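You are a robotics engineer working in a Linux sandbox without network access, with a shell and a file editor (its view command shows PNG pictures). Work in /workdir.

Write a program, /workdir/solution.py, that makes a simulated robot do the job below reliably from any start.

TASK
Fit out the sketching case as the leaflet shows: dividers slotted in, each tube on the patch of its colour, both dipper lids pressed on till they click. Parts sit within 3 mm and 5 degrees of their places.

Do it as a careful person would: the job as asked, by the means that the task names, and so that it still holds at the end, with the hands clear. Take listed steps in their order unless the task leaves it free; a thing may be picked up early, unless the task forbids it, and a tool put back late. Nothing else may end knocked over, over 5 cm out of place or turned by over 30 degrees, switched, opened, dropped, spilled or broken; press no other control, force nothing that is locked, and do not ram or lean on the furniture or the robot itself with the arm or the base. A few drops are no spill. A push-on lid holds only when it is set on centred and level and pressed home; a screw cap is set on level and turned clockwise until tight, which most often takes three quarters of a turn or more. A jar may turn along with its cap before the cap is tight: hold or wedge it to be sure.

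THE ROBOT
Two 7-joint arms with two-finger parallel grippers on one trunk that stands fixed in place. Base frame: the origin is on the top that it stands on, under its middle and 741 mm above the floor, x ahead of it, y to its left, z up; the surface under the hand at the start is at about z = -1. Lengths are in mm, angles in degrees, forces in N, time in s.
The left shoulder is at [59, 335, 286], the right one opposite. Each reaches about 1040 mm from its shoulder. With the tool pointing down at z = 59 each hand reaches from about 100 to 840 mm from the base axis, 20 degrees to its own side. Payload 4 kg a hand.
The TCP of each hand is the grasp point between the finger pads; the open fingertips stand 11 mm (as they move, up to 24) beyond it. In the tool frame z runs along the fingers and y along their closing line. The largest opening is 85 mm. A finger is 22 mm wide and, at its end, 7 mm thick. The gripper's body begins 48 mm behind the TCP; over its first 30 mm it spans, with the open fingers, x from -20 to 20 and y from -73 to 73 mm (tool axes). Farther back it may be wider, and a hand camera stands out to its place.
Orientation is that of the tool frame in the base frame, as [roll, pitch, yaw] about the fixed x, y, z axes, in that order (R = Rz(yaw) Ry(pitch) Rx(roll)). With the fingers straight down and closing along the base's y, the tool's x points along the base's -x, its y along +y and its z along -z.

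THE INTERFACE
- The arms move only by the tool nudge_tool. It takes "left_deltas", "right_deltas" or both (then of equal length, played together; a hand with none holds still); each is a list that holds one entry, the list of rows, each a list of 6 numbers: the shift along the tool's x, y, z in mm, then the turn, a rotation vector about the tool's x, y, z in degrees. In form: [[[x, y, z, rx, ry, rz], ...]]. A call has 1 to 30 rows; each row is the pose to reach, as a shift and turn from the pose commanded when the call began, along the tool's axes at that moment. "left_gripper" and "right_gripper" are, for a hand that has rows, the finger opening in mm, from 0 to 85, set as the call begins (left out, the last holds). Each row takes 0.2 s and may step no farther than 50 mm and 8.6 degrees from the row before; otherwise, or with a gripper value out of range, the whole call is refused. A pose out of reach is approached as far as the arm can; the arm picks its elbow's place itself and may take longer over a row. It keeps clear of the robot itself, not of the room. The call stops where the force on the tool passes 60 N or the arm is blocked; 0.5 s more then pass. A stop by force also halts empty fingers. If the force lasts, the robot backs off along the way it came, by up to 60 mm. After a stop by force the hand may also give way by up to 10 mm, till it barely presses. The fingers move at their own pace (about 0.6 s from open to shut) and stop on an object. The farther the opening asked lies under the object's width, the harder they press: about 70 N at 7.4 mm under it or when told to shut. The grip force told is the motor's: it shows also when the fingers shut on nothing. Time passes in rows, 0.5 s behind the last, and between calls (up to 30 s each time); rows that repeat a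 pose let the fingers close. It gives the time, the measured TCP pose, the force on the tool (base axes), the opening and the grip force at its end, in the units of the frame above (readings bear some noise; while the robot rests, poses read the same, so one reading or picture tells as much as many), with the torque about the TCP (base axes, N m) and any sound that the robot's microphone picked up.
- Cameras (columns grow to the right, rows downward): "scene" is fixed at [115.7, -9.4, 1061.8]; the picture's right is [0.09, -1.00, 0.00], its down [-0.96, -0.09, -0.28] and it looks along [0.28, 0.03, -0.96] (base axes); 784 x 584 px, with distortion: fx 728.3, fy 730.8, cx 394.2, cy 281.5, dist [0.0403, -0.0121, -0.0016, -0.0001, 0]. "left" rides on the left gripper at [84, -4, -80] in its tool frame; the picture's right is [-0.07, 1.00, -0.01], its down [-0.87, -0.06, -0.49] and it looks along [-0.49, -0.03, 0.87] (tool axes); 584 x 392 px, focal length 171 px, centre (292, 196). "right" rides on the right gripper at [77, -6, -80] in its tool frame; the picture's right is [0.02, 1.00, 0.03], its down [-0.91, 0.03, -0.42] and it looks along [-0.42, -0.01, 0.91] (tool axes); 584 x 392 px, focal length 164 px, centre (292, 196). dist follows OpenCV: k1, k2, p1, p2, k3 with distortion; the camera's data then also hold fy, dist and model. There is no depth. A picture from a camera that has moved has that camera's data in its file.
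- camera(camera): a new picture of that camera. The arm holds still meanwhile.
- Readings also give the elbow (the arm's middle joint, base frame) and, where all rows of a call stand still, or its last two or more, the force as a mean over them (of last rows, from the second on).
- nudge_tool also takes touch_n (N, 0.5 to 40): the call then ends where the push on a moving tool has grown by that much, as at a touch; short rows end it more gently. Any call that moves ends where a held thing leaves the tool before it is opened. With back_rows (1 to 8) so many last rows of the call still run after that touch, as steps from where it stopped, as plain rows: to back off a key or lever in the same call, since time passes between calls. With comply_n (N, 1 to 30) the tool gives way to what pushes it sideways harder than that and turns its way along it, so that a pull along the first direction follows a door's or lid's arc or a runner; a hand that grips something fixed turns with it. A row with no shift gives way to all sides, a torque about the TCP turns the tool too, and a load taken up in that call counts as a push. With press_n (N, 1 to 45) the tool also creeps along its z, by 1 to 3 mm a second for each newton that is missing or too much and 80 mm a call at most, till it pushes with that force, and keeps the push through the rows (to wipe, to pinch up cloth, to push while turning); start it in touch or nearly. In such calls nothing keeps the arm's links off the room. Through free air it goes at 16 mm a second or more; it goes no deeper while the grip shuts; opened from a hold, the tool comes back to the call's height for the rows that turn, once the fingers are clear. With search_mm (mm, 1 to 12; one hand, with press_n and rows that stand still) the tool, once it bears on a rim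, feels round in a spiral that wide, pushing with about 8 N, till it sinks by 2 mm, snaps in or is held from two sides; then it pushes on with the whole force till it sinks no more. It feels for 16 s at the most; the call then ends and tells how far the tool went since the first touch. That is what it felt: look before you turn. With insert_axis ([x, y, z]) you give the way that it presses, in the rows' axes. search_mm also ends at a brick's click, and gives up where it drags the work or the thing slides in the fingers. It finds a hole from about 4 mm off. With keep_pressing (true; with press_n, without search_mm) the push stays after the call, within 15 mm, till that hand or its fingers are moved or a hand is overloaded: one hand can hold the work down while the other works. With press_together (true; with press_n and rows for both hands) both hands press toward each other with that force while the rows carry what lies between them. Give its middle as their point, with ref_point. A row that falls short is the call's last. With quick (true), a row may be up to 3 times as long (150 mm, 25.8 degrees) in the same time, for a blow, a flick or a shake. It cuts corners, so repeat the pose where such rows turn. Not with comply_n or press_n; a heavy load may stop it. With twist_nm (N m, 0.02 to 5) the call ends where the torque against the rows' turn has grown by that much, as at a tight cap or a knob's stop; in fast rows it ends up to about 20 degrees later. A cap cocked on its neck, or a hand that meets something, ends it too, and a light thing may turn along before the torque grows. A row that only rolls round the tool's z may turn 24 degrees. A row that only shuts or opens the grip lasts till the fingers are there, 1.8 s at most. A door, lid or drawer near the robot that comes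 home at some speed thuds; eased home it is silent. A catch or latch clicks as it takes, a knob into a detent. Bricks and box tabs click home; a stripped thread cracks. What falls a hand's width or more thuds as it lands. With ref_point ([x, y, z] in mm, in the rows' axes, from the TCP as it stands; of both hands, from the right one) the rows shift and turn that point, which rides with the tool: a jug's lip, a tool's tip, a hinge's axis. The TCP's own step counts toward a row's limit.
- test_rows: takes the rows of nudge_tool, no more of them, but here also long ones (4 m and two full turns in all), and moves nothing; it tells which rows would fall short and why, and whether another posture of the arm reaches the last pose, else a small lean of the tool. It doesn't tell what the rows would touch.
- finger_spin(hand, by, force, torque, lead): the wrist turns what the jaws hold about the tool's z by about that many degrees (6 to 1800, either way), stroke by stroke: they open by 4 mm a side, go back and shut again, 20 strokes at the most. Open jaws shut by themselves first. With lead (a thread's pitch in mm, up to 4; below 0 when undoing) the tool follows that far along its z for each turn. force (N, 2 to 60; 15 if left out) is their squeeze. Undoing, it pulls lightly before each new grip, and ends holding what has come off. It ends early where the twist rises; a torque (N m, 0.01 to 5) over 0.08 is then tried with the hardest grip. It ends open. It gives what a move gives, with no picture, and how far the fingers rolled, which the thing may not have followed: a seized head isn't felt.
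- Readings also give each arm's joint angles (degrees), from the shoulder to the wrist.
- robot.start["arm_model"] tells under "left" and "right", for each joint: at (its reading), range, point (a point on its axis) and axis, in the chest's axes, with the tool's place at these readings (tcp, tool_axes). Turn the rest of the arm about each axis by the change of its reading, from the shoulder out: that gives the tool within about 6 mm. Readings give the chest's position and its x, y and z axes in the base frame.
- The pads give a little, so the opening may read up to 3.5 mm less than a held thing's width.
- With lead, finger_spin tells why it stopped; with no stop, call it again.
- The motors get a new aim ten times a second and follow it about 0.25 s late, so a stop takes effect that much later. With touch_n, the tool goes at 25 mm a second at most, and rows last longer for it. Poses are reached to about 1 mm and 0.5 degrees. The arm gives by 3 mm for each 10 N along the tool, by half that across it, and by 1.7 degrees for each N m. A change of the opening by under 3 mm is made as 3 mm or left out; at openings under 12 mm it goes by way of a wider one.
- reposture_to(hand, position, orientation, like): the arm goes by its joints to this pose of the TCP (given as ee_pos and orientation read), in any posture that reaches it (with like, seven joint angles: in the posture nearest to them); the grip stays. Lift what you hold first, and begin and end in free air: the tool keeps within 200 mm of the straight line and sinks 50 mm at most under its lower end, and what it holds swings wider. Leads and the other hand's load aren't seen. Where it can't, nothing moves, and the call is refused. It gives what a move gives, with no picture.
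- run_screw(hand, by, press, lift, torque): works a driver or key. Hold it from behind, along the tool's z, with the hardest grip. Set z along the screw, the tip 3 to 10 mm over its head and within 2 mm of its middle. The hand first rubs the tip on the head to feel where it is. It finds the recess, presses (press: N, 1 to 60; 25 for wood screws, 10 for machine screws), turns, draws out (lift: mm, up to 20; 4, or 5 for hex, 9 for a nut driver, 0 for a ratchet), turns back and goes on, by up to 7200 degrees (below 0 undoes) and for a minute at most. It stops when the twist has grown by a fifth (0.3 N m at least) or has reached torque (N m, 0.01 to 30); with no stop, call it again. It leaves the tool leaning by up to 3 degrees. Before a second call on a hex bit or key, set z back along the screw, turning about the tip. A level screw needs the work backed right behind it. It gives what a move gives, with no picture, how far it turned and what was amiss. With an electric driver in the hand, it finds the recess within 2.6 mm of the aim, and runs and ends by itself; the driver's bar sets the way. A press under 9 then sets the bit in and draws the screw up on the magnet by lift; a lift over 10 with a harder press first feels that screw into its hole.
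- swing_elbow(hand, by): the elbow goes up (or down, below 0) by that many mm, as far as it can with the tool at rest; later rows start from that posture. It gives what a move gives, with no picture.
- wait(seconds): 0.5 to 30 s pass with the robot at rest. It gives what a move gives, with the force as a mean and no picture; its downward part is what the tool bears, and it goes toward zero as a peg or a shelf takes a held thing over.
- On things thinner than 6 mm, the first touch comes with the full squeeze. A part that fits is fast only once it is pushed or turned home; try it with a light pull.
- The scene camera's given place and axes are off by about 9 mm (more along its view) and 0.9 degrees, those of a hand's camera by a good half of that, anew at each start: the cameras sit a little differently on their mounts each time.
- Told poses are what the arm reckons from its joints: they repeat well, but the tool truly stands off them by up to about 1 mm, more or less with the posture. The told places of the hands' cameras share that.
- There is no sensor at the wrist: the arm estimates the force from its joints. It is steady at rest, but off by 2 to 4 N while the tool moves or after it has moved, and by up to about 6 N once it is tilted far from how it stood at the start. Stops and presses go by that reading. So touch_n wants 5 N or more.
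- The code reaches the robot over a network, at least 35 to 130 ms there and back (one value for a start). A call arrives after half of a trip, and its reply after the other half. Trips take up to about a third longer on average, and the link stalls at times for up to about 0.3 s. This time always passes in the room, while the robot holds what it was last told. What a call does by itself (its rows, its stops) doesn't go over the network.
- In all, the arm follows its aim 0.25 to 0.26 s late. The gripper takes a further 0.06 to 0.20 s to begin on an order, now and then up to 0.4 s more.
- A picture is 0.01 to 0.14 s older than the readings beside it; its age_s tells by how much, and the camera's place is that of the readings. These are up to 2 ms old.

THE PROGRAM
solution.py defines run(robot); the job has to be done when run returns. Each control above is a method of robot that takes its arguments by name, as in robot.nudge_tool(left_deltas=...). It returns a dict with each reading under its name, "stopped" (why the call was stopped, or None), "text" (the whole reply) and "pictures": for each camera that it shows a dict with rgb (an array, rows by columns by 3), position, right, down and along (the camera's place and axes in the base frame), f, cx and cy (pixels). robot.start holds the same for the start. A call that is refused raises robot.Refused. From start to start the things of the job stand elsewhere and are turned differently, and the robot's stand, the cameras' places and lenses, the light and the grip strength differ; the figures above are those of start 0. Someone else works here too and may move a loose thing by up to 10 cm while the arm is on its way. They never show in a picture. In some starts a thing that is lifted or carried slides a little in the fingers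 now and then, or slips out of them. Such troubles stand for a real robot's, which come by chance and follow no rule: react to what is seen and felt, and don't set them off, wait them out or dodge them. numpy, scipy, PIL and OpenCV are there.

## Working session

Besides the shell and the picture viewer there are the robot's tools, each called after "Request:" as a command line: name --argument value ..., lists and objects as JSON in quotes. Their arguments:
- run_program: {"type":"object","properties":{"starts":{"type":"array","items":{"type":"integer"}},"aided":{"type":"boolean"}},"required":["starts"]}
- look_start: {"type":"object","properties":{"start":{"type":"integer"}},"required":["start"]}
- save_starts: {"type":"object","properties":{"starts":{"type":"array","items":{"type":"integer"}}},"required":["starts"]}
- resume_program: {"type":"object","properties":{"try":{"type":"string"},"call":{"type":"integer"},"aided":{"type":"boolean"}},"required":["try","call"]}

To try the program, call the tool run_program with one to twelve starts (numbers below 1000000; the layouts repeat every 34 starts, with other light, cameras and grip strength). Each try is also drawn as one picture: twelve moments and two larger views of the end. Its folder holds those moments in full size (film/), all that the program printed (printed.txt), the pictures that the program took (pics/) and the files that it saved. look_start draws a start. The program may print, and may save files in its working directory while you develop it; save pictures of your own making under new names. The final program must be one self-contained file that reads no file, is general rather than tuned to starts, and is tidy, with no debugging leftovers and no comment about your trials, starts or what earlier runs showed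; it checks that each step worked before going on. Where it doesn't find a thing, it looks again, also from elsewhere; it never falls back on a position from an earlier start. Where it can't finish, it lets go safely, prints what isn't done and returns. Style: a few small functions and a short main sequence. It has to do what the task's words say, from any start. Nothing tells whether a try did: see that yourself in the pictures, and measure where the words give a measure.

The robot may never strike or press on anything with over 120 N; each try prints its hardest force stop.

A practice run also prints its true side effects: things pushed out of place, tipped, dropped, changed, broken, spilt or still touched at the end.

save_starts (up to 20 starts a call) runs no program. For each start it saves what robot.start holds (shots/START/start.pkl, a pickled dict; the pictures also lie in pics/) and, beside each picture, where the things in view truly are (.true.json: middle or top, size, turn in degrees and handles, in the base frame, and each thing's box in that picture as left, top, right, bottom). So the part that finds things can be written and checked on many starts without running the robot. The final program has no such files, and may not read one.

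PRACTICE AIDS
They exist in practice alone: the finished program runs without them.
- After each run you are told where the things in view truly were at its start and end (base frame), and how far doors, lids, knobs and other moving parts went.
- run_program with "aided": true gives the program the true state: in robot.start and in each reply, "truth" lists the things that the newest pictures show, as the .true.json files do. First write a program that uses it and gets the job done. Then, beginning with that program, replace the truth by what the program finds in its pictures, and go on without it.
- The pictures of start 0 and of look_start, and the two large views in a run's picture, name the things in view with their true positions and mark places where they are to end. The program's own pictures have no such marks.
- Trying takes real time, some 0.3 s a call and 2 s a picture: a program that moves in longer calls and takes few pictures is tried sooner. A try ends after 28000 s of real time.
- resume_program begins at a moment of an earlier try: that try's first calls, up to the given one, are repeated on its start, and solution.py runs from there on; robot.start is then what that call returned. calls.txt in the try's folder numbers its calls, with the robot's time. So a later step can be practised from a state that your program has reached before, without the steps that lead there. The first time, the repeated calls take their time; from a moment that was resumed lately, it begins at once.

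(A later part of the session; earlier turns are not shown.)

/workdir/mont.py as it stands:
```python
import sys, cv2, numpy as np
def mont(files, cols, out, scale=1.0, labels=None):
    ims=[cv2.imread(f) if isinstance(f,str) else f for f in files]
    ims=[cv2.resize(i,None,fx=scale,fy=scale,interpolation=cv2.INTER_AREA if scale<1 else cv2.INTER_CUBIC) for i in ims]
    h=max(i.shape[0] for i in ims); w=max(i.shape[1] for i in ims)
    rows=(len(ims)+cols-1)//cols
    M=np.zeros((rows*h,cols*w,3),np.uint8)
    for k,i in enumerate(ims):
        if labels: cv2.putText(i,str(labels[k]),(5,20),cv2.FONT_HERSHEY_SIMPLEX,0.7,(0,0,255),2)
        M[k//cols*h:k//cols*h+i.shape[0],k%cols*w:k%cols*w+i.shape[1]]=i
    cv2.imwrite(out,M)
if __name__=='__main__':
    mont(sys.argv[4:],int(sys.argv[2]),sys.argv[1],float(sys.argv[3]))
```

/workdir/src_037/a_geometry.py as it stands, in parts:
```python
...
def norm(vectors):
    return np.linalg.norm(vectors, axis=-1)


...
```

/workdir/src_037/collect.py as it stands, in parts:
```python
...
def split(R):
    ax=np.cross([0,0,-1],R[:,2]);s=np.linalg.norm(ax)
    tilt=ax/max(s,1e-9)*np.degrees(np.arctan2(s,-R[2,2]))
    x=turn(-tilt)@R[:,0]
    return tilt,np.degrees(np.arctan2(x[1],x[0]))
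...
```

View /workdir/v/a.png

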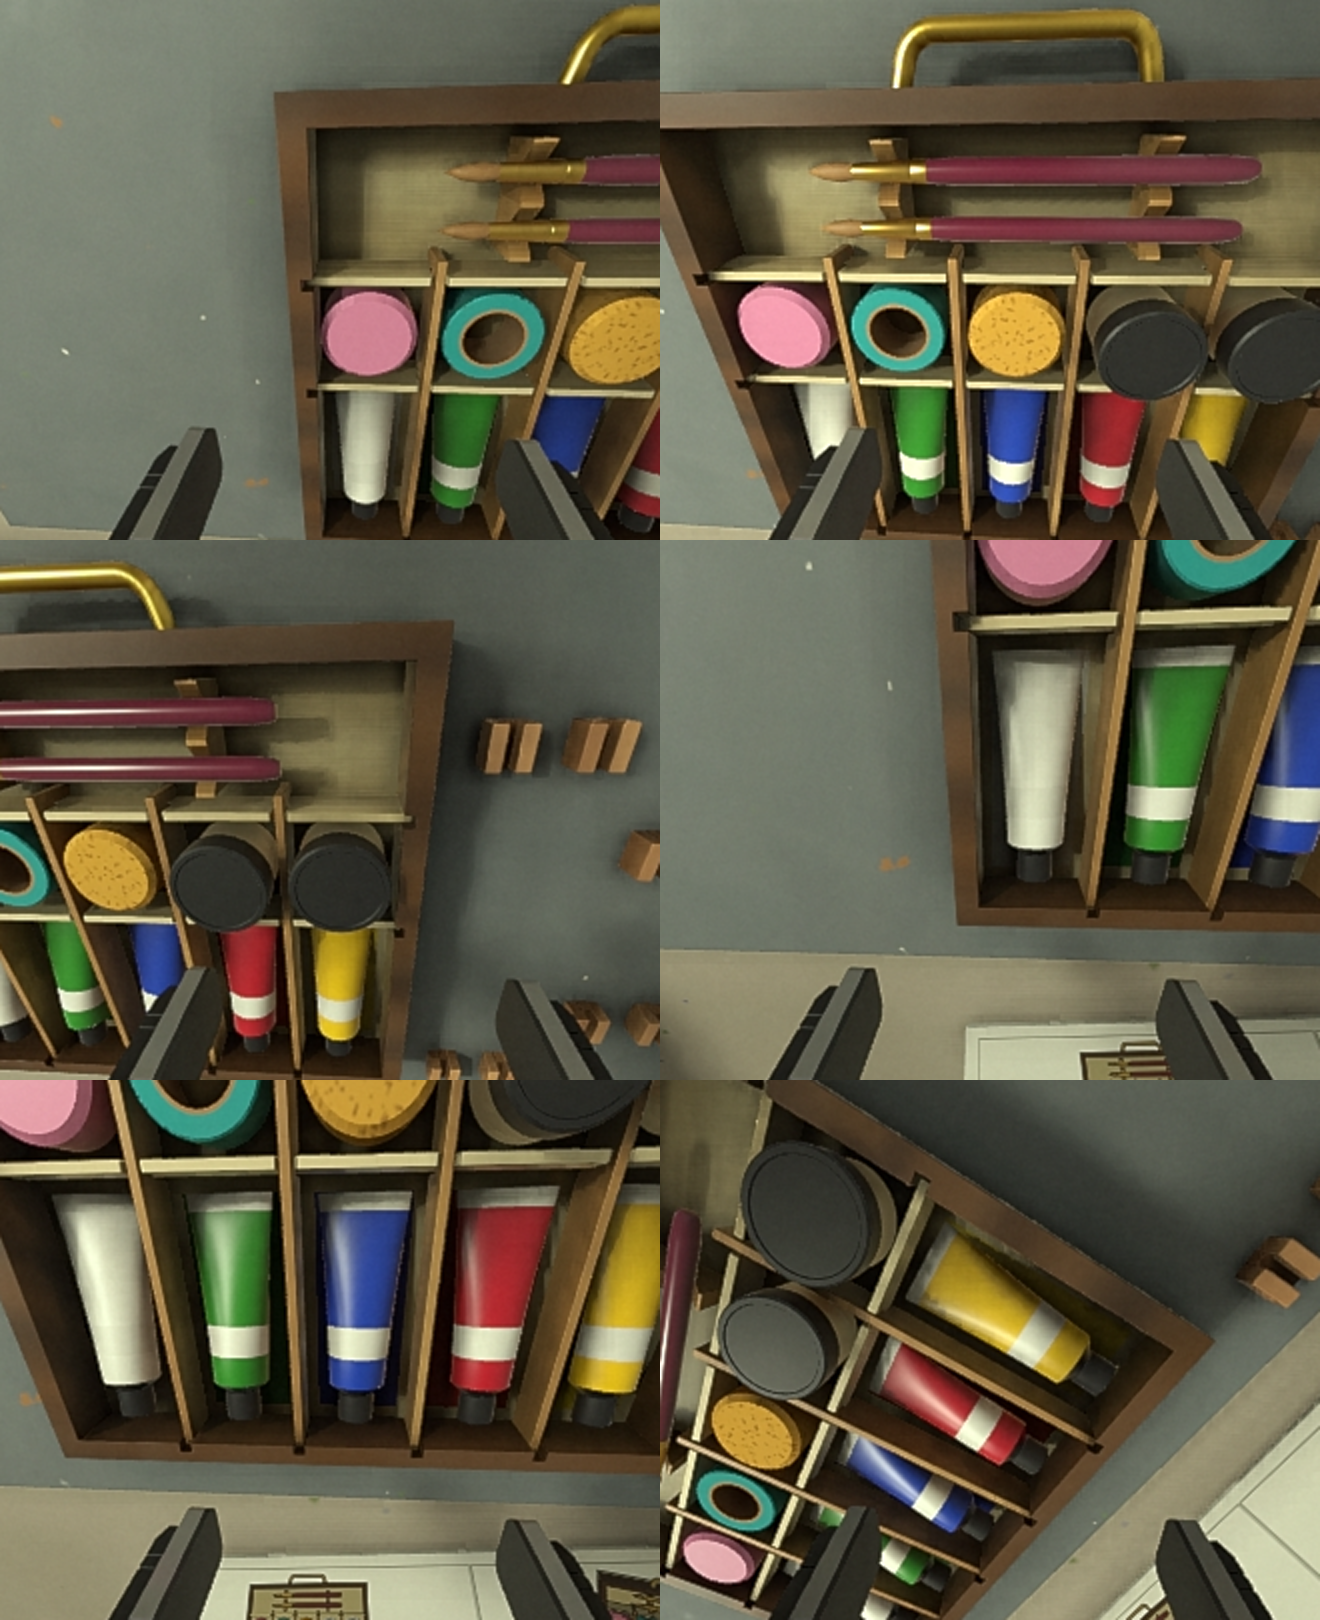

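```bash
cd /workdir && cat src/i_job.py src/h_handling.py
```

```text
# ---------------------------------------------------------------- checking and correcting

SLIDE_SHARES = {'tube': (1.1, .78), 'sponge': 1.6}  # of the way to go: a tube rolls on sideways, a sponge springs back


def locate(bench, seat, views):
    """The part that shows in or near a seat, or None if an empty slot or a bare dipper would look as much like it."""
    def seen_in(each):
        pose = bench.case.pose @ each.pose
        others = [thing for thing in bench.around(pose[:3, 3])
                  if thing.shape not in (seat.kind, each.kind) or norm((thing.pose - pose)[:2, 3]) > 15]
        return identify(each.kind, pose, views, others)
    part = seen_in(seat)
    empty = .8 * seen_in(seat.base).support if seat.base else .42 * (seat.kind.name == 'long divider')
    log('SEAT', seat.kind.name, difference(bench.case.pose @ seat.pose, part.pose) * seat.kind.fixable, 'support', part.support, 'empty', empty)  #D
    true_seat(bench, seat)  #D
    return part if part.support > max(empty, .25) else None


def misfit(bench, seat, part):
    """How far a part is from its place, as a share of the 3 mm and 5 degrees that are allowed."""
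    misses = [difference(bench.case.pose @ seat.pose, part.pose @ symmetry) for symmetry in seat.kind.symmetries]
    miss = min(misses, key=norm) * seat.kind.fixable
    miss[2] -= np.clip(miss[2], -1, 1.5)  # within what the pictures can tell of heights
    if seat.kind.heel:  # its top and its underside lie to either side of its axis
        miss[1], miss[3] = abs(miss[1]) + .5, max(0, abs(miss[3]) - 2 * seat.kind.heel)
    return max(norm(miss[:3]) / 3, norm(miss[3:]) / 5)


def touch_top(bench, arm, part, goal):
    """Set the fingertips on a part that lies in the case, on a spot from where it can be slid to the goal."""
    kind = part.shape
    level = shift(*(part.position - goal[:3, 3])) @ about(goal[:3, 3], rotvec(part.pose @ inverse(goal)) * UP) @ goal
    tools = [level @ kind.pressing @ turn(z=spin) for spin in range(0, 360, 90 if kind.round else 180)]
    tools = [shift(*(goal - level)[:2, 3] * share) @ tool for share in (0, .3, .6, 1) for tool in tools]
    tool = min(tools, key=lambda pose: effort(arm.pose, pose) + 99 * (finger_room([bench.case], pose, kind.straddle) < .7))
    arm.grip(kind.straddle)
    arm.travel(shift(z=40) @ tool)
    arm.feel(shift(z=4) @ tool, touch_n=5)
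    if not arm.stopped:
        arm.feel(shift(z=min(0, goal[2, 3] - level[2, 3]) - 3) @ tool, speed=10, touch_n=5)


def slide_home(bench, arm, seat, part):
    """Bear lightly on a part and slide it to its place."""
    goal = bench.case.pose @ seat.pose
    touch_top(bench, arm, part, goal)
    spin = rotvec(goal @ inverse(part.pose)) * UP * (not seat.kind.round)
    way = (goal - part.pose)[:2, 3] @ goal[:2, :2] * SLIDE_SHARES.get(seat.kind.family, 1)
    way[0] += .6 * (seat.kind.family == 'tube')  # it slips back down its own slope
    end = shift(*goal[:2, :2] @ way) @ about(part.position, spin) @ arm.pose
    force = 12 if seat.kind.family == 'divider' else 5
    arm.bear(force)
    for share in (1, .5):
        arm.feel(nudged(arm.pose, share * difference(arm.pose, shift(z=arm.pose[2, 3] - end[2, 3]) @ end)), speed=5)
    arm.bear(-force)
    bench.rise(arm)


def press_lid(bench, arm, seat, lid):
    """Press a lid ever harder until it clicks."""
    touch_top(bench, arm, lid, lid.pose)
    start, pushed = arm.force[2], 0
    while not arm.clicked and arm.force[2] - start < 42 and pushed < 70:
        arm.bear(7)
        pushed += 7
    arm.bear(-pushed)
    seat.needs_click = not arm.clicked
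    bench.rise(arm)


def settle(bench, arm, seat):
    """Look at the part in its seat, press it on if it is a lid, and slide it until it is well within its limits."""
    seat.found = None
    for allowed in (.5, .55, .6, .65, .7, .75, .8, .85):
        views = [arm.picture()] + side_views(arm, moved(bench.case.pose, seat.pose[:3, 3]), arm.pose)
        bench.follow_case(views, [Thing(seat.kind, bench.case.pose @ seat.pose)])
        part = locate(bench, seat, views)
        if part is None:
            raise Trouble('it is not in its seat')
        off = misfit(bench, seat, part)
        if off > (2 if seat.needs_click else 5):
            break
        if seat.needs_click:
            press_lid(bench, arm, seat, part)
        elif off > allowed:
            slide_home(bench, arm, seat, part)
        else:
            seat.found = inverse(bench.case.pose) @ part.pose
            return
    bench.note(part, fallen=True)
    raise Trouble('it does not sit as it should')


def revisit(bench, seat):
    """Go over a seat that has its part in it already, and see that it sits right."""
    part = Thing(seat.kind, bench.case.pose @ seat.pose)
    arm = bench.open_arm if bench.open_arm.is_near(part.position) else bench.rack_arm
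    bench.note(part)
    bench.lose(part)
    bench.park(arm.partner)
    arm.grip(60)
    azimuth = heading(part.position - arm.shoulder) - 60 * arm.side
    arm.travel(shift(*part.position[:2], bench.board[2, 3] + 85) @ pointing_down(azimuth))
    arm.clicked = False
    settle(bench, arm, seat)


def doubtful_seats(bench):
    """Look the whole case over, for parts that are no longer as they were left."""
    arm, doubtful = bench.open_arm, []
    bench.overview()
    arm.grip(85)
    views = [view for spot in moved(bench.case.pose, box([-70, 50], [-110, 0, 110], [0]))
             for view in arm.look(spot, 175, heading(-bench.case.pose[:, 0]))]
    bench.follow_case(views)
    filled = [seat for seat in bench.seats if seat.found is not None and seat.kind.family != 'divider']
    for seat in filled:
        if not any(other.base is seat for other in filled):
            part = locate(bench, seat, nearest_views(views, moved(bench.case.pose, seat.pose[:3, 3]), 4) or views)
            doubtful += [seat] * (part is None or bool(misfit(bench, seat, part) > .75))
    return doubtful


# ---------------------------------------------------------------- the job

MOST_ATTEMPTS = 8


def recover(bench):
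    """After a trouble: hands clear, and nothing in them."""
    for arm in 2 * sorted(bench.arms, key=lambda arm: bool(arm.held)):
        with contextlib.suppress(Trouble):
            if not arm.held and arm.squeeze > 1.5:
                arm.grip(arm.opening + 2 * LET_GO)
            if not arm.held and norm((arm.pose - arm.partner.pose)[:3, 3]) < 100:
                arm.move(arm.pose @ shift(z=-BACK_OFF), speed=60)
            bench.rise(arm)
            if arm.held:
                check_hold(bench, arm, arm.picture())
                bench.park(arm.partner)
                put_aside(bench, arm)


def attempt(step, bench, seat):
    """Try a step for a seat; after a trouble, tell of it and get ready to go on."""
    try:
        step(bench, seat)
    except Trouble as trouble:
        log('TROUBLE', seat.kind.name, trouble); STATE['trouble'] = trouble = str(trouble)[:50]  #D
        print = lambda *a: None  #D
        print(f'{seat.kind.name}: {trouble}')
        recover(bench)
        dump(bench, 'retry')  #D
    except Exception as e: import traceback; log(traceback.format_exc()); __import__('builtins').print('CRASH', repr(e)[:80]); recover(bench)  #D


def put_in(bench, seat):
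    """Take a part for a seat, turn it over if need be, set it in and check it."""
    arm = pick(bench, seat)
    lean = min(tilt(seat.pose @ symmetry @ inverse(arm.held.pose)) for symmetry in seat.kind.symmetries)
    if lean > (60 if seat.kind.round else 32) and seat.kind.family not in ('tube', 'brush'):
        arm = hand_over(bench, arm, seat)
    arm.clicked = False
    place(bench, arm, seat)
    seat.needs_click &= not arm.clicked
    if arm.is_near(moved(bench.case.pose, seat.pose[:3, 3])):
        settle(bench, arm, seat)
    else:
        revisit(bench, seat)


def fill(bench, seat):
    """One attempt at a seat. A part that lies nearly right in it is by turns pushed home and taken out again."""
    seat.attempts += 1
    bench.overview()
    if bench.missing(seat.kind):
        bench.look_for(seat.kind, thoroughly=seat.attempts > 3)
        if seat.needs_click and not any(bench.over_case(part.position) for part in bench.loose):
            revisit(bench, seat.base)
    inside = [part for part in bench.loose if part.shape is seat.kind and misfit(bench, seat, part) < 5]
    if inside and (seat.attempts % 2 == 0 or seat.base and not seat.needs_click):
        bench.lose(inside[0])
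        revisit(bench, seat)
    else:
        put_in(bench, seat)


def next_seat(bench):
    """The first seat of the leaflet that is empty and worth another attempt, or None."""
    return next((seat for seat in bench.seats if seat.found is None and seat.attempts < MOST_ATTEMPTS
                 and (seat.base is None or seat.base.found is not None)), None)


def fill_seats(bench):
    while seat := next_seat(bench):
        if not seat.attempts: dump(bench, seat.kind.name)  #D
        STATE['trouble'] = ''  #D
        attempt(fill, bench, seat)
        if 'nowhere' in STATE['trouble']: seat.attempts += 3  #D
        if seat.found is None and seat.attempts >= MOST_ATTEMPTS: raise Trouble('given up')  #D


def run(robot):
    bench = Bench(robot)
    try:
        bench.take_stock()
        fill_seats(bench)
        dump(bench, 'review')  #D
        for seat in doubtful_seats(bench):
            attempt(revisit, bench, seat)
        fill_seats(bench)
        bench.park_both()
        dump(bench, 'end')  #D
    except Trouble as trouble:
        print(f'Cannot go on: {trouble}')
        recover(bench)
    undone = [seat.kind.name for seat in bench.seats or leaflet(1) if seat.found is None]
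    print('Not done: ' + ', '.join(undone) if undone else 'The case is fitted out.')
# ---------------------------------------------------------------- taking a part and setting it down

def side_views(arm, point, hover):
    """Pictures of a point from both sides of a hovering pose."""
    views, upright = [], shift(*point[:2], hover[2, 3] + 10) @ pointing_down(heading(hover[:, 0]))
    for side in sorted((-65, 65), key=lambda y: norm(moved(hover, [0, y, 0]) - arm.pose[:3, 3])):
        steps = [shift(*upright[:3, :3] @ [-back, side, 0]) for back in (40, 0, -50)]
        if any(arm.visit(step @ pose) for pose in (upright, shift(z=25) @ hover, shift(z=70) @ hover) for step in steps):
            views.append(arm.picture())
    return views or arm.look(point, 200, heading(hover[:, 0]) + 90, -30)


def choose(bench, seat):
    """A loose part for the seat, the arm that takes it best, and how; one that may lie on others comes first."""
    def rank(part):
        return not part.fallen, norm(part.position - bench.case.position) - 20 * part.position[2] * seat.kind.round
    parts = [part for part in bench.loose if part.shape is seat.kind]
    for part in sorted(parts, key=rank):
        best, bound = None, 150
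        for arm in bench.arms_for(part.position):
            bench.park(arm.partner)
            plan = plan_grasp(bench, arm, part, seat, bound)
            if plan:
                log('plan', arm.name, plan.cost, plan.opening, 'tilt', tilt(plan.tool))  #D
                best, bound = (part, arm, plan), plan.cost - 12
        if best:
            return best
    for part in parts:
        bench.doubt(part)
    raise Trouble('neither hand can take it' if parts else 'it is nowhere to be seen')


def look_closely(bench, arm, part, hover):
    """Hover over a loose part and see how it lies."""
    views = side_views(arm, part.position, hover)
    arm.travel(hover, 2)
    views.append(arm.picture())
    bench.doubt(part)
    others = bench.around(part.position)
    seen = identify(part.shape, part.pose, views, others, bench.ground_under(part.position))
    last = fit(part.shape, seen.pose, views[-1:], [.5] * 6, (1.5,), others)
    log('seen', told(seen, bench.board), 'moved', difference(part.pose, seen.pose), STATE['both'], 'last', last.outlined, len(views))  #D
    if seen.support < SEEN_WELL or last.outlined < .5 * seen.outlined:
        raise Trouble('it is no longer there')
    bench.note(seen, part.fallen)
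    return seen


def feel_which_way_up(bench, arm, part):
    """Tell the hollow side of a lid or a dipper from its closed one by touch."""
    upright = part.pose @ turn(x=180 * (part.pose[2, 2] < 0))
    tool = min((upright @ spin @ part.shape.pressing for spin in part.shape.symmetries), key=lambda pose: effort(arm.pose, pose))
    arm.grip(0)
    if arm.visit(shift(z=50) @ tool):
        arm.feel(tool @ shift(z=7), touch_n=5)
        hollow = difference(tool, arm.pose)[2] > 4
        part.pose = upright @ turn(x=180 * (hollow == (part.shape.name == 'lid')))
        log('felt', part.shape.name, difference(tool, arm.pose)[2])  #D
        arm.move(shift(z=50) @ tool, speed=100)


def close_on(arm, tool, grasp):
    """Go in from the hovering pose and shut the fingers on a part; for a shallow grip, feel for what it lies on."""
    hold, kind, further = grasp.hold, grasp.hold.shape, 3 * grasp.shallow
    arm.move(tool @ shift(z=-35))
    arm.feel(tool @ shift(z=further), touch_n=7)
    if norm(arm.pose[:3, 3] - tool[:3, 3]) > 3 + further / 2:
        raise Trouble('the fingers met something')
    arm.grip(hold.width - kind.squeeze)
    if arm.squeeze < 10 and kind.name != 'sponge' and not arm.stopped:
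        arm.grip(hold.width - 8)
    log('gripped', hold.shape.name, arm.opening - hold.width, arm.squeeze)  #D
    if arm.stopped or arm.opening > hold.width + 4:
        arm.grip(max(arm.opening, hold.width) + LET_GO)
        raise Trouble('the fingers shut on something else')
    off_aim = nudged(np.eye(4), difference(tool, arm.pose) * [1, 0, 1, 0, 1, 0])
    arm.held = Hold(kind, inverse(off_aim) @ hold.pose, hold.width)


def work_free(bench, arm):
    """If the gripped part is wedged askew in a stand, tip up its other end and turn it straight."""
    part, slots = Thing(arm.held.shape, arm.pose @ arm.held.pose), moved(bench.board, bench.scale * STAND_SLOTS)
    slot, skew = slots[part.distance(slots).argmin()], wrap(2 * (heading(part.pose[:, 0]) - heading(bench.board[:, 0]))) / 2
    if part.distance(slot[None]) < 6 and 4.5 < abs(skew) < 12:
        tipped = shift(z=2.5) @ about(slot, 9 * unit(np.cross(part.position - slot, UP))) @ arm.pose
        arm.feel(tipped, speed=5)
        arm.feel(about(slot, -skew * UP) @ tipped, speed=5)


def lift_off(bench, arm):
    """Lift the gripped part clear, or let it go if it sticks to something. Tells whether it came up."""
    start, load = arm.pose, arm.force[2]
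    top = max(above(bench, start, arm.held, carrying_height(arm.held)), start, key=lambda pose: pose[2, 3])
    for pose, speed in ((shift(z=15) @ start, 30), (top, 100)):
        arm.move(pose, speed=speed)
        if arm.force[2] < load - 10:
            arm.feel(start, speed=30)
            let_go(bench, arm)
            return False
    return True


def pick(bench, seat):
    """Take up a part for the seat; gives the arm that holds it."""
    known, arm, plan = choose(bench, seat)
    arm.grip(plan.opening)
    part = look_closely(bench, arm, known, hover_pose(bench, plan.tool))
    if part.fallen and seat.kind.name in ('lid', 'dipper') and abs(part.pose[2, 2]) > .97:
        feel_which_way_up(bench, arm, part)
    plan = plan_grasp(bench, arm, part, seat)
    if not plan:
        raise Trouble('it lies otherwise than it did')
    if abs(plan.opening - arm.opening) > 2:
        arm.grip(plan.opening)
    if norm(difference(arm.pose, hover_pose(bench, plan.tool))) > 8:
        arm.travel(hover_pose(bench, plan.tool), 2)
    bench.lose(part)
    bench.failed_grasps.append(plan.tool)
    close_on(arm, plan.tool, plan.grasp)
    work_free(bench, arm)
    if not lift_off(bench, arm):
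        bench.note(part, part.fallen)
        raise Trouble('it is stuck')
    check_hold(bench, arm, arm.picture())
    bench.failed_grasps.clear()
    return arm


def refit_held(arm, views, others=(), sideways=.5):
    """The held part as it shows in the views, should it have slid between the pads."""
    kind, closing = arm.held.shape, abs(arm.held.pose[1, :3])
    leeway = kind.fixable * np.maximum(sideways, np.r_[6 * (1 - closing ** 2), 10 * closing])
    slides = box([-6, 0, 6], [0, 5], np.array([-400, 0, 400]) / kind.half[0])
    starts = [arm.pose @ shift(x, 0, z) @ about(15 * UP, [0, pitch, 0]) @ arm.held.pose for x, z, pitch in slides]
    return best_of(fit(kind, start, views, leeway, (6, 4, 3, 2, 1.5), others) for start in starts)


def second_opinion(bench, arm, own_view):
    """Let the other hand's camera see from the side how the held part sits."""
    other, point = arm.partner, moved(arm.pose, arm.held.position)
    closing = arm.pose[:3, 1] * np.sign(arm.pose[1, 1] * arm.side)
    views = [view for azimuth in heading(closing) + np.array([-30, 30])
             for view in other.look(point, 250, azimuth, -55) or other.look(point, 330, azimuth, -45)]
    offset = np.eye(4)  # between the two arms' reckonings
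    if views and bench.over_case(point):
        case = fit(bench.case.shape, bench.case.pose, views, [1, 1, .7, .05, .05, .2], (2, 1.5), [arm.hand(), *bench.placed()])
        offset = bench.case.pose @ inverse(case.pose)
    for view in views:
        view.told, view.blockers = offset @ view.told, (*view.blockers, arm.hand())
    bench.park(other)
    seen = refit_held(arm, [own_view, *views])
    log('SECOND', [v.number for v in views], difference(arm.pose @ arm.held.pose, seen.pose), seen.outlined)  #D
    true_hold(arm, seen.pose)  #D
    return seen


def as_gripped(arm, view):
    """The held part as it shows near its known pose, or None if it seems to have slid."""
    kind, pose = arm.held.shape, arm.pose @ arm.held.pose
    seen, slid = fit(kind, pose, [view], kind.fixable * [1, .5, .7, .5, 1, .5], (3, 2, 1.5)), refit_held(arm, [view])
    log('hold', difference(pose, seen.pose), seen.outlined, 'slid', difference(pose, slid.pose), slid.outlined, 'w', arm.opening - arm.held.width, arm.squeeze)  #D
    true_hold(arm, pose)  #D
    if not (slid.support > .6 * SEEN_WELL if kind.name == 'sponge' else arm.squeeze > 1.5 and arm.opening > 2):
        arm.held = None
        raise Trouble('it is not in the fingers')
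    return seen if seen.outlined > (.87 if kind.family == 'divider' else .7) * slid.outlined else None


def check_hold(bench, arm, view, in_doubt=False):
    """See that the part is still in the fingers and how it sits there; if in doubt, against another background."""
    seen = as_gripped(arm, view)
    if seen is None and arm.visit(shift(z=60) @ arm.pose):
        view = arm.picture()
        seen = as_gripped(arm, view)
    if seen is None or in_doubt:
        seen = second_opinion(bench, arm, view)
    arm.held.pose = inverse(arm.pose) @ seen.pose


def hand_over(bench, giver, seat):
    """Pass the held part to the other hand, which takes it the right way up."""
    taker, (grasp, relative, pose) = giver.partner, plan_hand_over(bench, giver, seat)
    giver.travel(pose)
    taker.grip(grasp.hold.width + 16)
    hover = giver.pose @ relative @ shift(z=-HOVER)
    views = [taker.picture() for side in (-50, 50) if taker.visit(hover @ shift(-20, side, -30), 2)]
    taker.travel(hover, 2)
    part = refit_held(giver, [*views, taker.picture()], [giver.hand()], sideways=3)
    log('HANDOVER', len(views), difference(giver.pose @ giver.held.pose, part.pose), part.support)  #D
    giving = part.pose @ inverse(giver.held.pose) if part.support > SEEN_WELL else giver.pose
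    close_on(taker, giving @ relative, grasp)
    giver.held = None
    giver.grip(giver.opening + 16)
    giver.move(giver.pose @ shift(z=-BACK_OFF), speed=60)
    bench.park(giver)
    check_hold(bench, taker, taker.picture())
    return taker


def aim(bench, arm, target):
    """The tool pose from which to let the part go, from one picture of both the part and the case."""
    view = arm.picture()
    bench.follow_case([view], [Thing(arm.held.shape, arm.pose @ arm.held.pose)])
    check_hold(bench, arm, view)
    tool = release_pose(bench, target, arm.held)
    if drop(bench, target, tool, arm.held) > REGRASP:
        raise Trouble('it needs a better grip')
    return tool


def lower(arm, goal):
    """Lower the part; where it lands on an edge, sway it under a light push. Tells whether it went down."""
    arm.feel(goal, touch_n=6)
    for sway in (0, 1, 2):
        if arm.pose[2, 3] < goal[2, 3] + 2.5:
            break
        log('sway', sway, difference(goal, arm.pose))  #D
        arm.bear(8)
        steps = sway * np.array([[0, 1], [0, -1], [1, 0], [-1, 0], [0, 0]])
        arm.feel(*(arm.pose @ shift(*step) for step in steps), speed=6)
        arm.bear(-8)
        arm.feel(shift(z=goal[2, 3] - arm.pose[2, 3]) @ arm.pose, speed=10, touch_n=6)
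    return arm.pose[2, 3] < goal[2, 3] + 3.5


def hook_on(arm, goal):
    """Bring a lid in tilted, so that its low edge catches the neck and centres it. Tells whether it went down."""
    rim, axis = moved(goal @ arm.held.pose, -arm.held.shape.half * UP), goal[:3, 1]
    first, *rest = (shift(*(aside * np.cross(axis, UP) + height * UP)) @ about(rim, lean * axis) @ goal
                    for aside, height, lean in ((2, 11.5, 10), (2, 7.5, 10), (-2, 5.6, 10), (-2, 3.8, 0), (0, 3.4, 0)))
    arm.move(first)
    arm.feel(*rest, speed=6)
    arm.feel(goal, speed=10, touch_n=6)
    log('sway', 9, difference(goal, arm.pose))  #D
    return arm.pose[2, 3] < goal[2, 3] + 3.8


def let_go(bench, arm):
    """Open the fingers as wide as there is room, and lift the hand clear. Gives the part as it was left."""
    part, width = Thing(arm.held.shape, arm.pose @ arm.held.pose), max(arm.held.width, arm.opening)
    things, arm.held = [bench.ground, *bench.around(arm.pose[:3, 3])], None
    arm.grip(width + next((extra for extra in (16, 12, 8, 5, 4) if finger_room(things, arm.pose, width + extra) > .5), LET_GO))
    bench.rise(arm)
    return part


def carry(bench, arm, seat):
    """Bring the held part over its seat; gives the pose in the case that it is to have."""
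    target = way_in(bench, arm, seat.on_base(), arm.held, arm.pose)[1]
    if target is None:
        raise Trouble('it needs a better grip')
    goal = above(bench, release_pose(bench, target, arm.held), arm.held, carrying_height(arm.held))
    stops = [shift(*(place - goal[:3, 3])[:2]) @ goal for place in waypoints(bench, arm, seat)]
    sabotage(bench, arm, [*stops, goal])  #D
    for stop in stops:
        arm.visit(stop)
    arm.travel(goal)
    return target


def place(bench, arm, seat):
    """Set the held part into its seat."""
    for _ in range(3):
        target = carry(bench, arm, seat)
        arm.move(above(bench, aim(bench, arm, target), arm.held, WALL_TOP * bench.scale + 7))
        goal = aim(bench, arm, target)
        if norm((goal - arm.pose)[:2, 3]) > 1.5:
            arm.move(above(bench, goal, arm.held, WALL_TOP * bench.scale + 7))
        if hook_on(arm, goal) if seat.base else lower(arm, goal):
            log('down', seat.kind.name, difference(bench.case.pose @ target, arm.pose @ arm.held.pose), 'short', arm.pose[2, 3] - goal[2, 3])  #D
            let_go(bench, arm)
            return
        arm.move(above(bench, arm.pose, arm.held, 50), speed=60)
        check_hold(bench, arm, arm.picture(), in_doubt=True)
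    raise Trouble('it does not go down into its seat')


def put_aside(bench, arm):
    """Set the held part down on a free place, or else straight below."""
    tool = spare_place(bench, arm)
    if tool is None or not arm.visit(above(bench, tool, arm.held, carrying_height(arm.held))):
        tool = above(bench, arm.pose, arm.held, TABLE)
    arm.feel(tool, touch_n=6)
    part = let_go(bench, arm)
    part.set_aside = True
    bench.note(part)
    bench.lose(part)
```

```bash
cd /workdir && cat > judge.py <<'E'
"""python3 judge.py < lines 'START x y z t;...' (16 things in reply order): errors in the case frame fitted to dividers+brushes"""
import sys,numpy as np
from scipy.optimize import least_squares
C=52.56
for line in sys.stdin:
    if not line.strip(): continue
    name,rest=line.split(None,1);T=[list(map(float,t.split())) for t in rest.split(';')]
    P=np.array([t[:2] for t in T])
    nom=np.array([[.93,0],[-52.73,0]]+[[25.6,C*k] for k in(-1.5,-.5,.5,1.5)]+[[55.64,C*k] for k in(2,1,0,-1,-2)]+[[-25.9,2*C],[-71.43,0],[-25.9,C],[-93.5,0],[-25.9,0]])
    groups=[[0,1],[2,3,4,5],[11,13],[12,14]]
    def loc(p):
        c,s=np.cos(p[2]),np.sin(p[2]);return (P-p[:2])@np.array([[c,-s],[s,c]])
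    def err(p):
        L=loc(p);N=nom*p[3];E=L-N
        for g in groups:
            for i in g: E[i]=min((L[i]-N[j] for j in g),key=np.linalg.norm)
        return E
    W=np.zeros((16,2));W[:6]=1;W[[12,14],0]=1
    yaw=np.radians(np.median([t[3] for t in T[2:6]]));p0=[*(P[6:11].mean(0)-55.6*np.array([np.cos(yaw),np.sin(yaw)])),yaw,1]
    p=least_squares(lambda p:(err(p)*W).ravel(),p0,loss='cauchy').x;E=err(p);d=np.linalg.norm(E,axis=1)
    ang=[(T[i][3]-np.degrees(p[2])+90+90)%180-90 for i in (6,7,8,9,10,12,14)]
    print(name,'scale %.3f'%p[3],'div %.1f'%d[:6].max(),'tubes',' '.join('(%.1f,%.1f,%.0f)'%(*E[i],a) for i,a in zip(range(6,11),ang)),'dip %.1f %.1f'%(d[11],d[13]),'brush %.1f %.1f'%(d[12],d[14]),'sponge %.1f'%d[15],'MAX %.1f'%d.max())
E
cat > res038.txt <<'E'
408 403 5 28 85;350 10 28 84;420 -76 28 -6;426 -24 28 -6;430 28 28 -5;435 81 28 -6;466 104 29 -93;462 50 29 -97;458 0 29 -96;452 -52 29 -96;448 -106 29 -94;387 112 32;330 11 36 -96;382 60 32;309 13 36 -96;375 7 30
409 463 71 18 -83;411 65 18 -83;495 -3 18 7;490 48 18 7;484 98 18 7;477 150 18 6;504 178 19 -83;510 127 19 -83;515 75 19 -83;521 25 19 -84;527 -23 19 -83;424 169 22;392 62 26 -83;430 120 22;371 60 26 -83;436 68 20
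410 426 4 27 -95;371 8 27 85;445 -79 27 -5;449 -25 27 -5;454 28 27 -5;486 358 18 -5;492 108 28 -95;487 53 28 -94;482 -1 28 -94;477 -56 28 -93;472 -109 28 -93;404 62 32;351 10 36 -95;409 114 32;330 12 35 -95;397 7 29
411 447 81 25 97;393 75 25 -84;480 4 25 7;475 57 25 7;469 110 25 7;463 164 25 7;491 193 25 -83;497 141 25 -83;503 87 25 -82;507 34 25 -84;515 -20 25 -82;414 132 29;373 72 33 -84;408 185 29;352 70 33 -84;421 78 26
412 519 54 23 94;466 50 23 94;549 -21 23 4;545 30 23 4;541 81 23 4;537 133 23 4;564 161 24 -88;568 109 24 -85;574 58 17 95;576 6 24 -85;580 -45 24 -86;490 105 27;447 49 31 -86;485 155 27;427 47 31 -86;492 52 25
414 457 -18 21 -95;401 -12 21 -96;474 -102 21 -6;480 -48 21 -6;485 6 21 -6;489 60 21 -6;523 84 22 -97;519 29 22 -95;512 -25 22 -95;508 -79 22 -95;502 -133 22 -94;434 38 26;382 -11 30 -96;439 92 26;360 -10 30 -96;429 -16 23
415 482 25 24 -94;429 29 24 86;501 -55 24 -4;505 -3 24 -4;508 49 24 -4;512 101 24 -4;543 127 25 -95;539 71 25 -93;537 22 25 -93;532 -30 25 -95;529 -82 25 -94;463 130 28;410 30 32 -94;460 79 28;389 32 32 -94;457 27 26
417 475 27 23 -88;422 26 23 -88;502 -50 23 2;500 2 23 2;498 54 23 2;496 106 23 2;524 133 24 -88;526 80 24 -88;528 29 24 -89;532 -23 24 -88;533 -74 24 -89;446 78 27;403 24 31 -88;444 129 27;382 24 30 -88;447 26 25
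418 342 59 24 94;289 56 24 94;371 -16 24 4;368 35 24 4;364 87 24 4;360 138 24 4;388 166 25 -85;391 115 25 -84;396 64 25 -87;399 11 25 -85;403 -39 25 -86;312 110 28;270 55 32 -86;308 159 28;250 52 32 -86;316 58 25
E
python3 judge.py < res038.txt
cat > last.py <<'E'
import cv2,numpy as np,sys,glob,os
from mont import mont
ims=[];labs=[]
for r in sys.argv[2:]:
    fs=sorted(glob.glob(f'runs/{r}/pics/*.png'),key=lambda f:int(os.path.basename(f).split('_')[0]))
    for i in map(int,sys.argv[1].split(',')):
        ims.append(cv2.imread(fs[i])[30:290,120:470].copy());labs.append(r[-3:]+' '+os.path.basename(fs[i])[:-4])
mont(ims,min(3,len(ims)),'v/a.png',1.5,labs)
E
python3 last.py -6,-5,-4,-3,-2,-1 038_start415; tail -30 runs/038_start415/calls.txt | tr '\n' ';'
```

```text
408 scale 1.001 div 0.9 tubes (-1.6,-0.4,2) (-0.4,-1.9,-2) (0.4,0.5,-1) (-0.6,0.8,-1) (0.6,-0.8,1) dip 0.6 0.7 brush 1.2 0.8 sponge 1.4 MAX 2.0
409 scale 0.977 div 1.0 tubes (-0.2,-0.8,0) (-0.0,-0.8,0) (-1.0,-1.7,0) (-0.7,-0.7,-1) (-0.2,2.2,0) dip 1.2 1.5 brush 0.8 0.2 sponge 0.7 MAX 2.2
410 scale 1.027 div 277.3 tubes (-0.7,2.0,0) (-0.4,0.8,1) (-0.2,0.5,1) (0.0,-0.7,2) (0.1,-0.0,2) dip 1.8 0.2 brush 1.6 1.2 sponge 1.9 MAX 277.3
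411 scale 1.017 div 0.6 tubes (0.2,-0.3,1) (0.6,0.8,1) (0.8,-0.1,2) (-1.0,0.3,-0) (1.2,-0.8,2) dip 0.8 0.7 brush 1.3 0.9 sponge 1.2 MAX 1.4
412 scale 0.981 div 0.5 tubes (-0.4,0.2,-2) (-0.4,-0.4,1) (1.7,-0.2,1) (-0.3,-0.7,1) (-0.3,-0.3,-0) dip 2.2 0.5 brush 1.2 0.5 sponge 0.6 MAX 2.2
414 scale 1.033 div 1.2 tubes (-0.7,-0.2,-1) (0.8,-1.1,1) (-0.9,-1.2,1) (0.5,-1.0,1) (-0.1,-1.1,2) dip 0.7 1.0 brush 0.4 1.4 sponge 0.5 MAX 1.5
415 scale 0.992 div 0.4 tubes (-0.8,2.0,-1) (-0.8,-2.1,1) (0.7,1.1,1) (-0.5,1.0,-1) (0.2,1.0,0) dip 0.8 0.8 brush 0.5 0.6 sponge 1.5 MAX 2.2
417 scale 0.988 div 0.7 tubes (-1.0,0.1,-0) (-0.9,-1.0,-0) (-0.8,-0.1,-1) (1.4,-0.3,-0) (0.5,0.6,-1) dip 0.4 1.1 brush 0.7 0.5 sponge 1.3 MAX 1.4
418 scale 0.980 div 0.5 tubes (0.1,0.1,1) (-0.5,0.6,2) (0.9,0.9,-1) (0.2,-0.7,1) (0.7,0.7,-0) dip 1.2 1.3 brush 1.1 1.1 sponge 0.8 MAX 1.3
838 1473.6 s nudge_tool;839 1473.7 s camera;840 1475.0 s nudge_tool;841 1475.1 s camera;842 1476.8 s reposture_to;843 1477.0 s camera;844 1481.1 s reposture_to;845 1481.2 s camera;846 1481.4 s camera;847 1482.6 s nudge_tool;848 1489.7 s reposture_to;849 1489.9 s camera;850 1492.2 s reposture_to;851 1492.3 s camera;852 1494.1 s reposture_to;853 1494.3 s camera;854 1497.0 s reposture_to;855 1497.1 s camera;856 1499.5 s reposture_to;857 1499.6 s camera;858 1501.9 s reposture_to;859 1502.0 s camera;860 1532.2 s nudge_tool;861 1536.8 s reposture_to;862 1537.0 s camera;863 1538.5 s reposture_to;864 1538.6 s camera;865 1540.6 s reposture_to;866 1540.7 s camera;867 1552.4 s reposture_to;
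```

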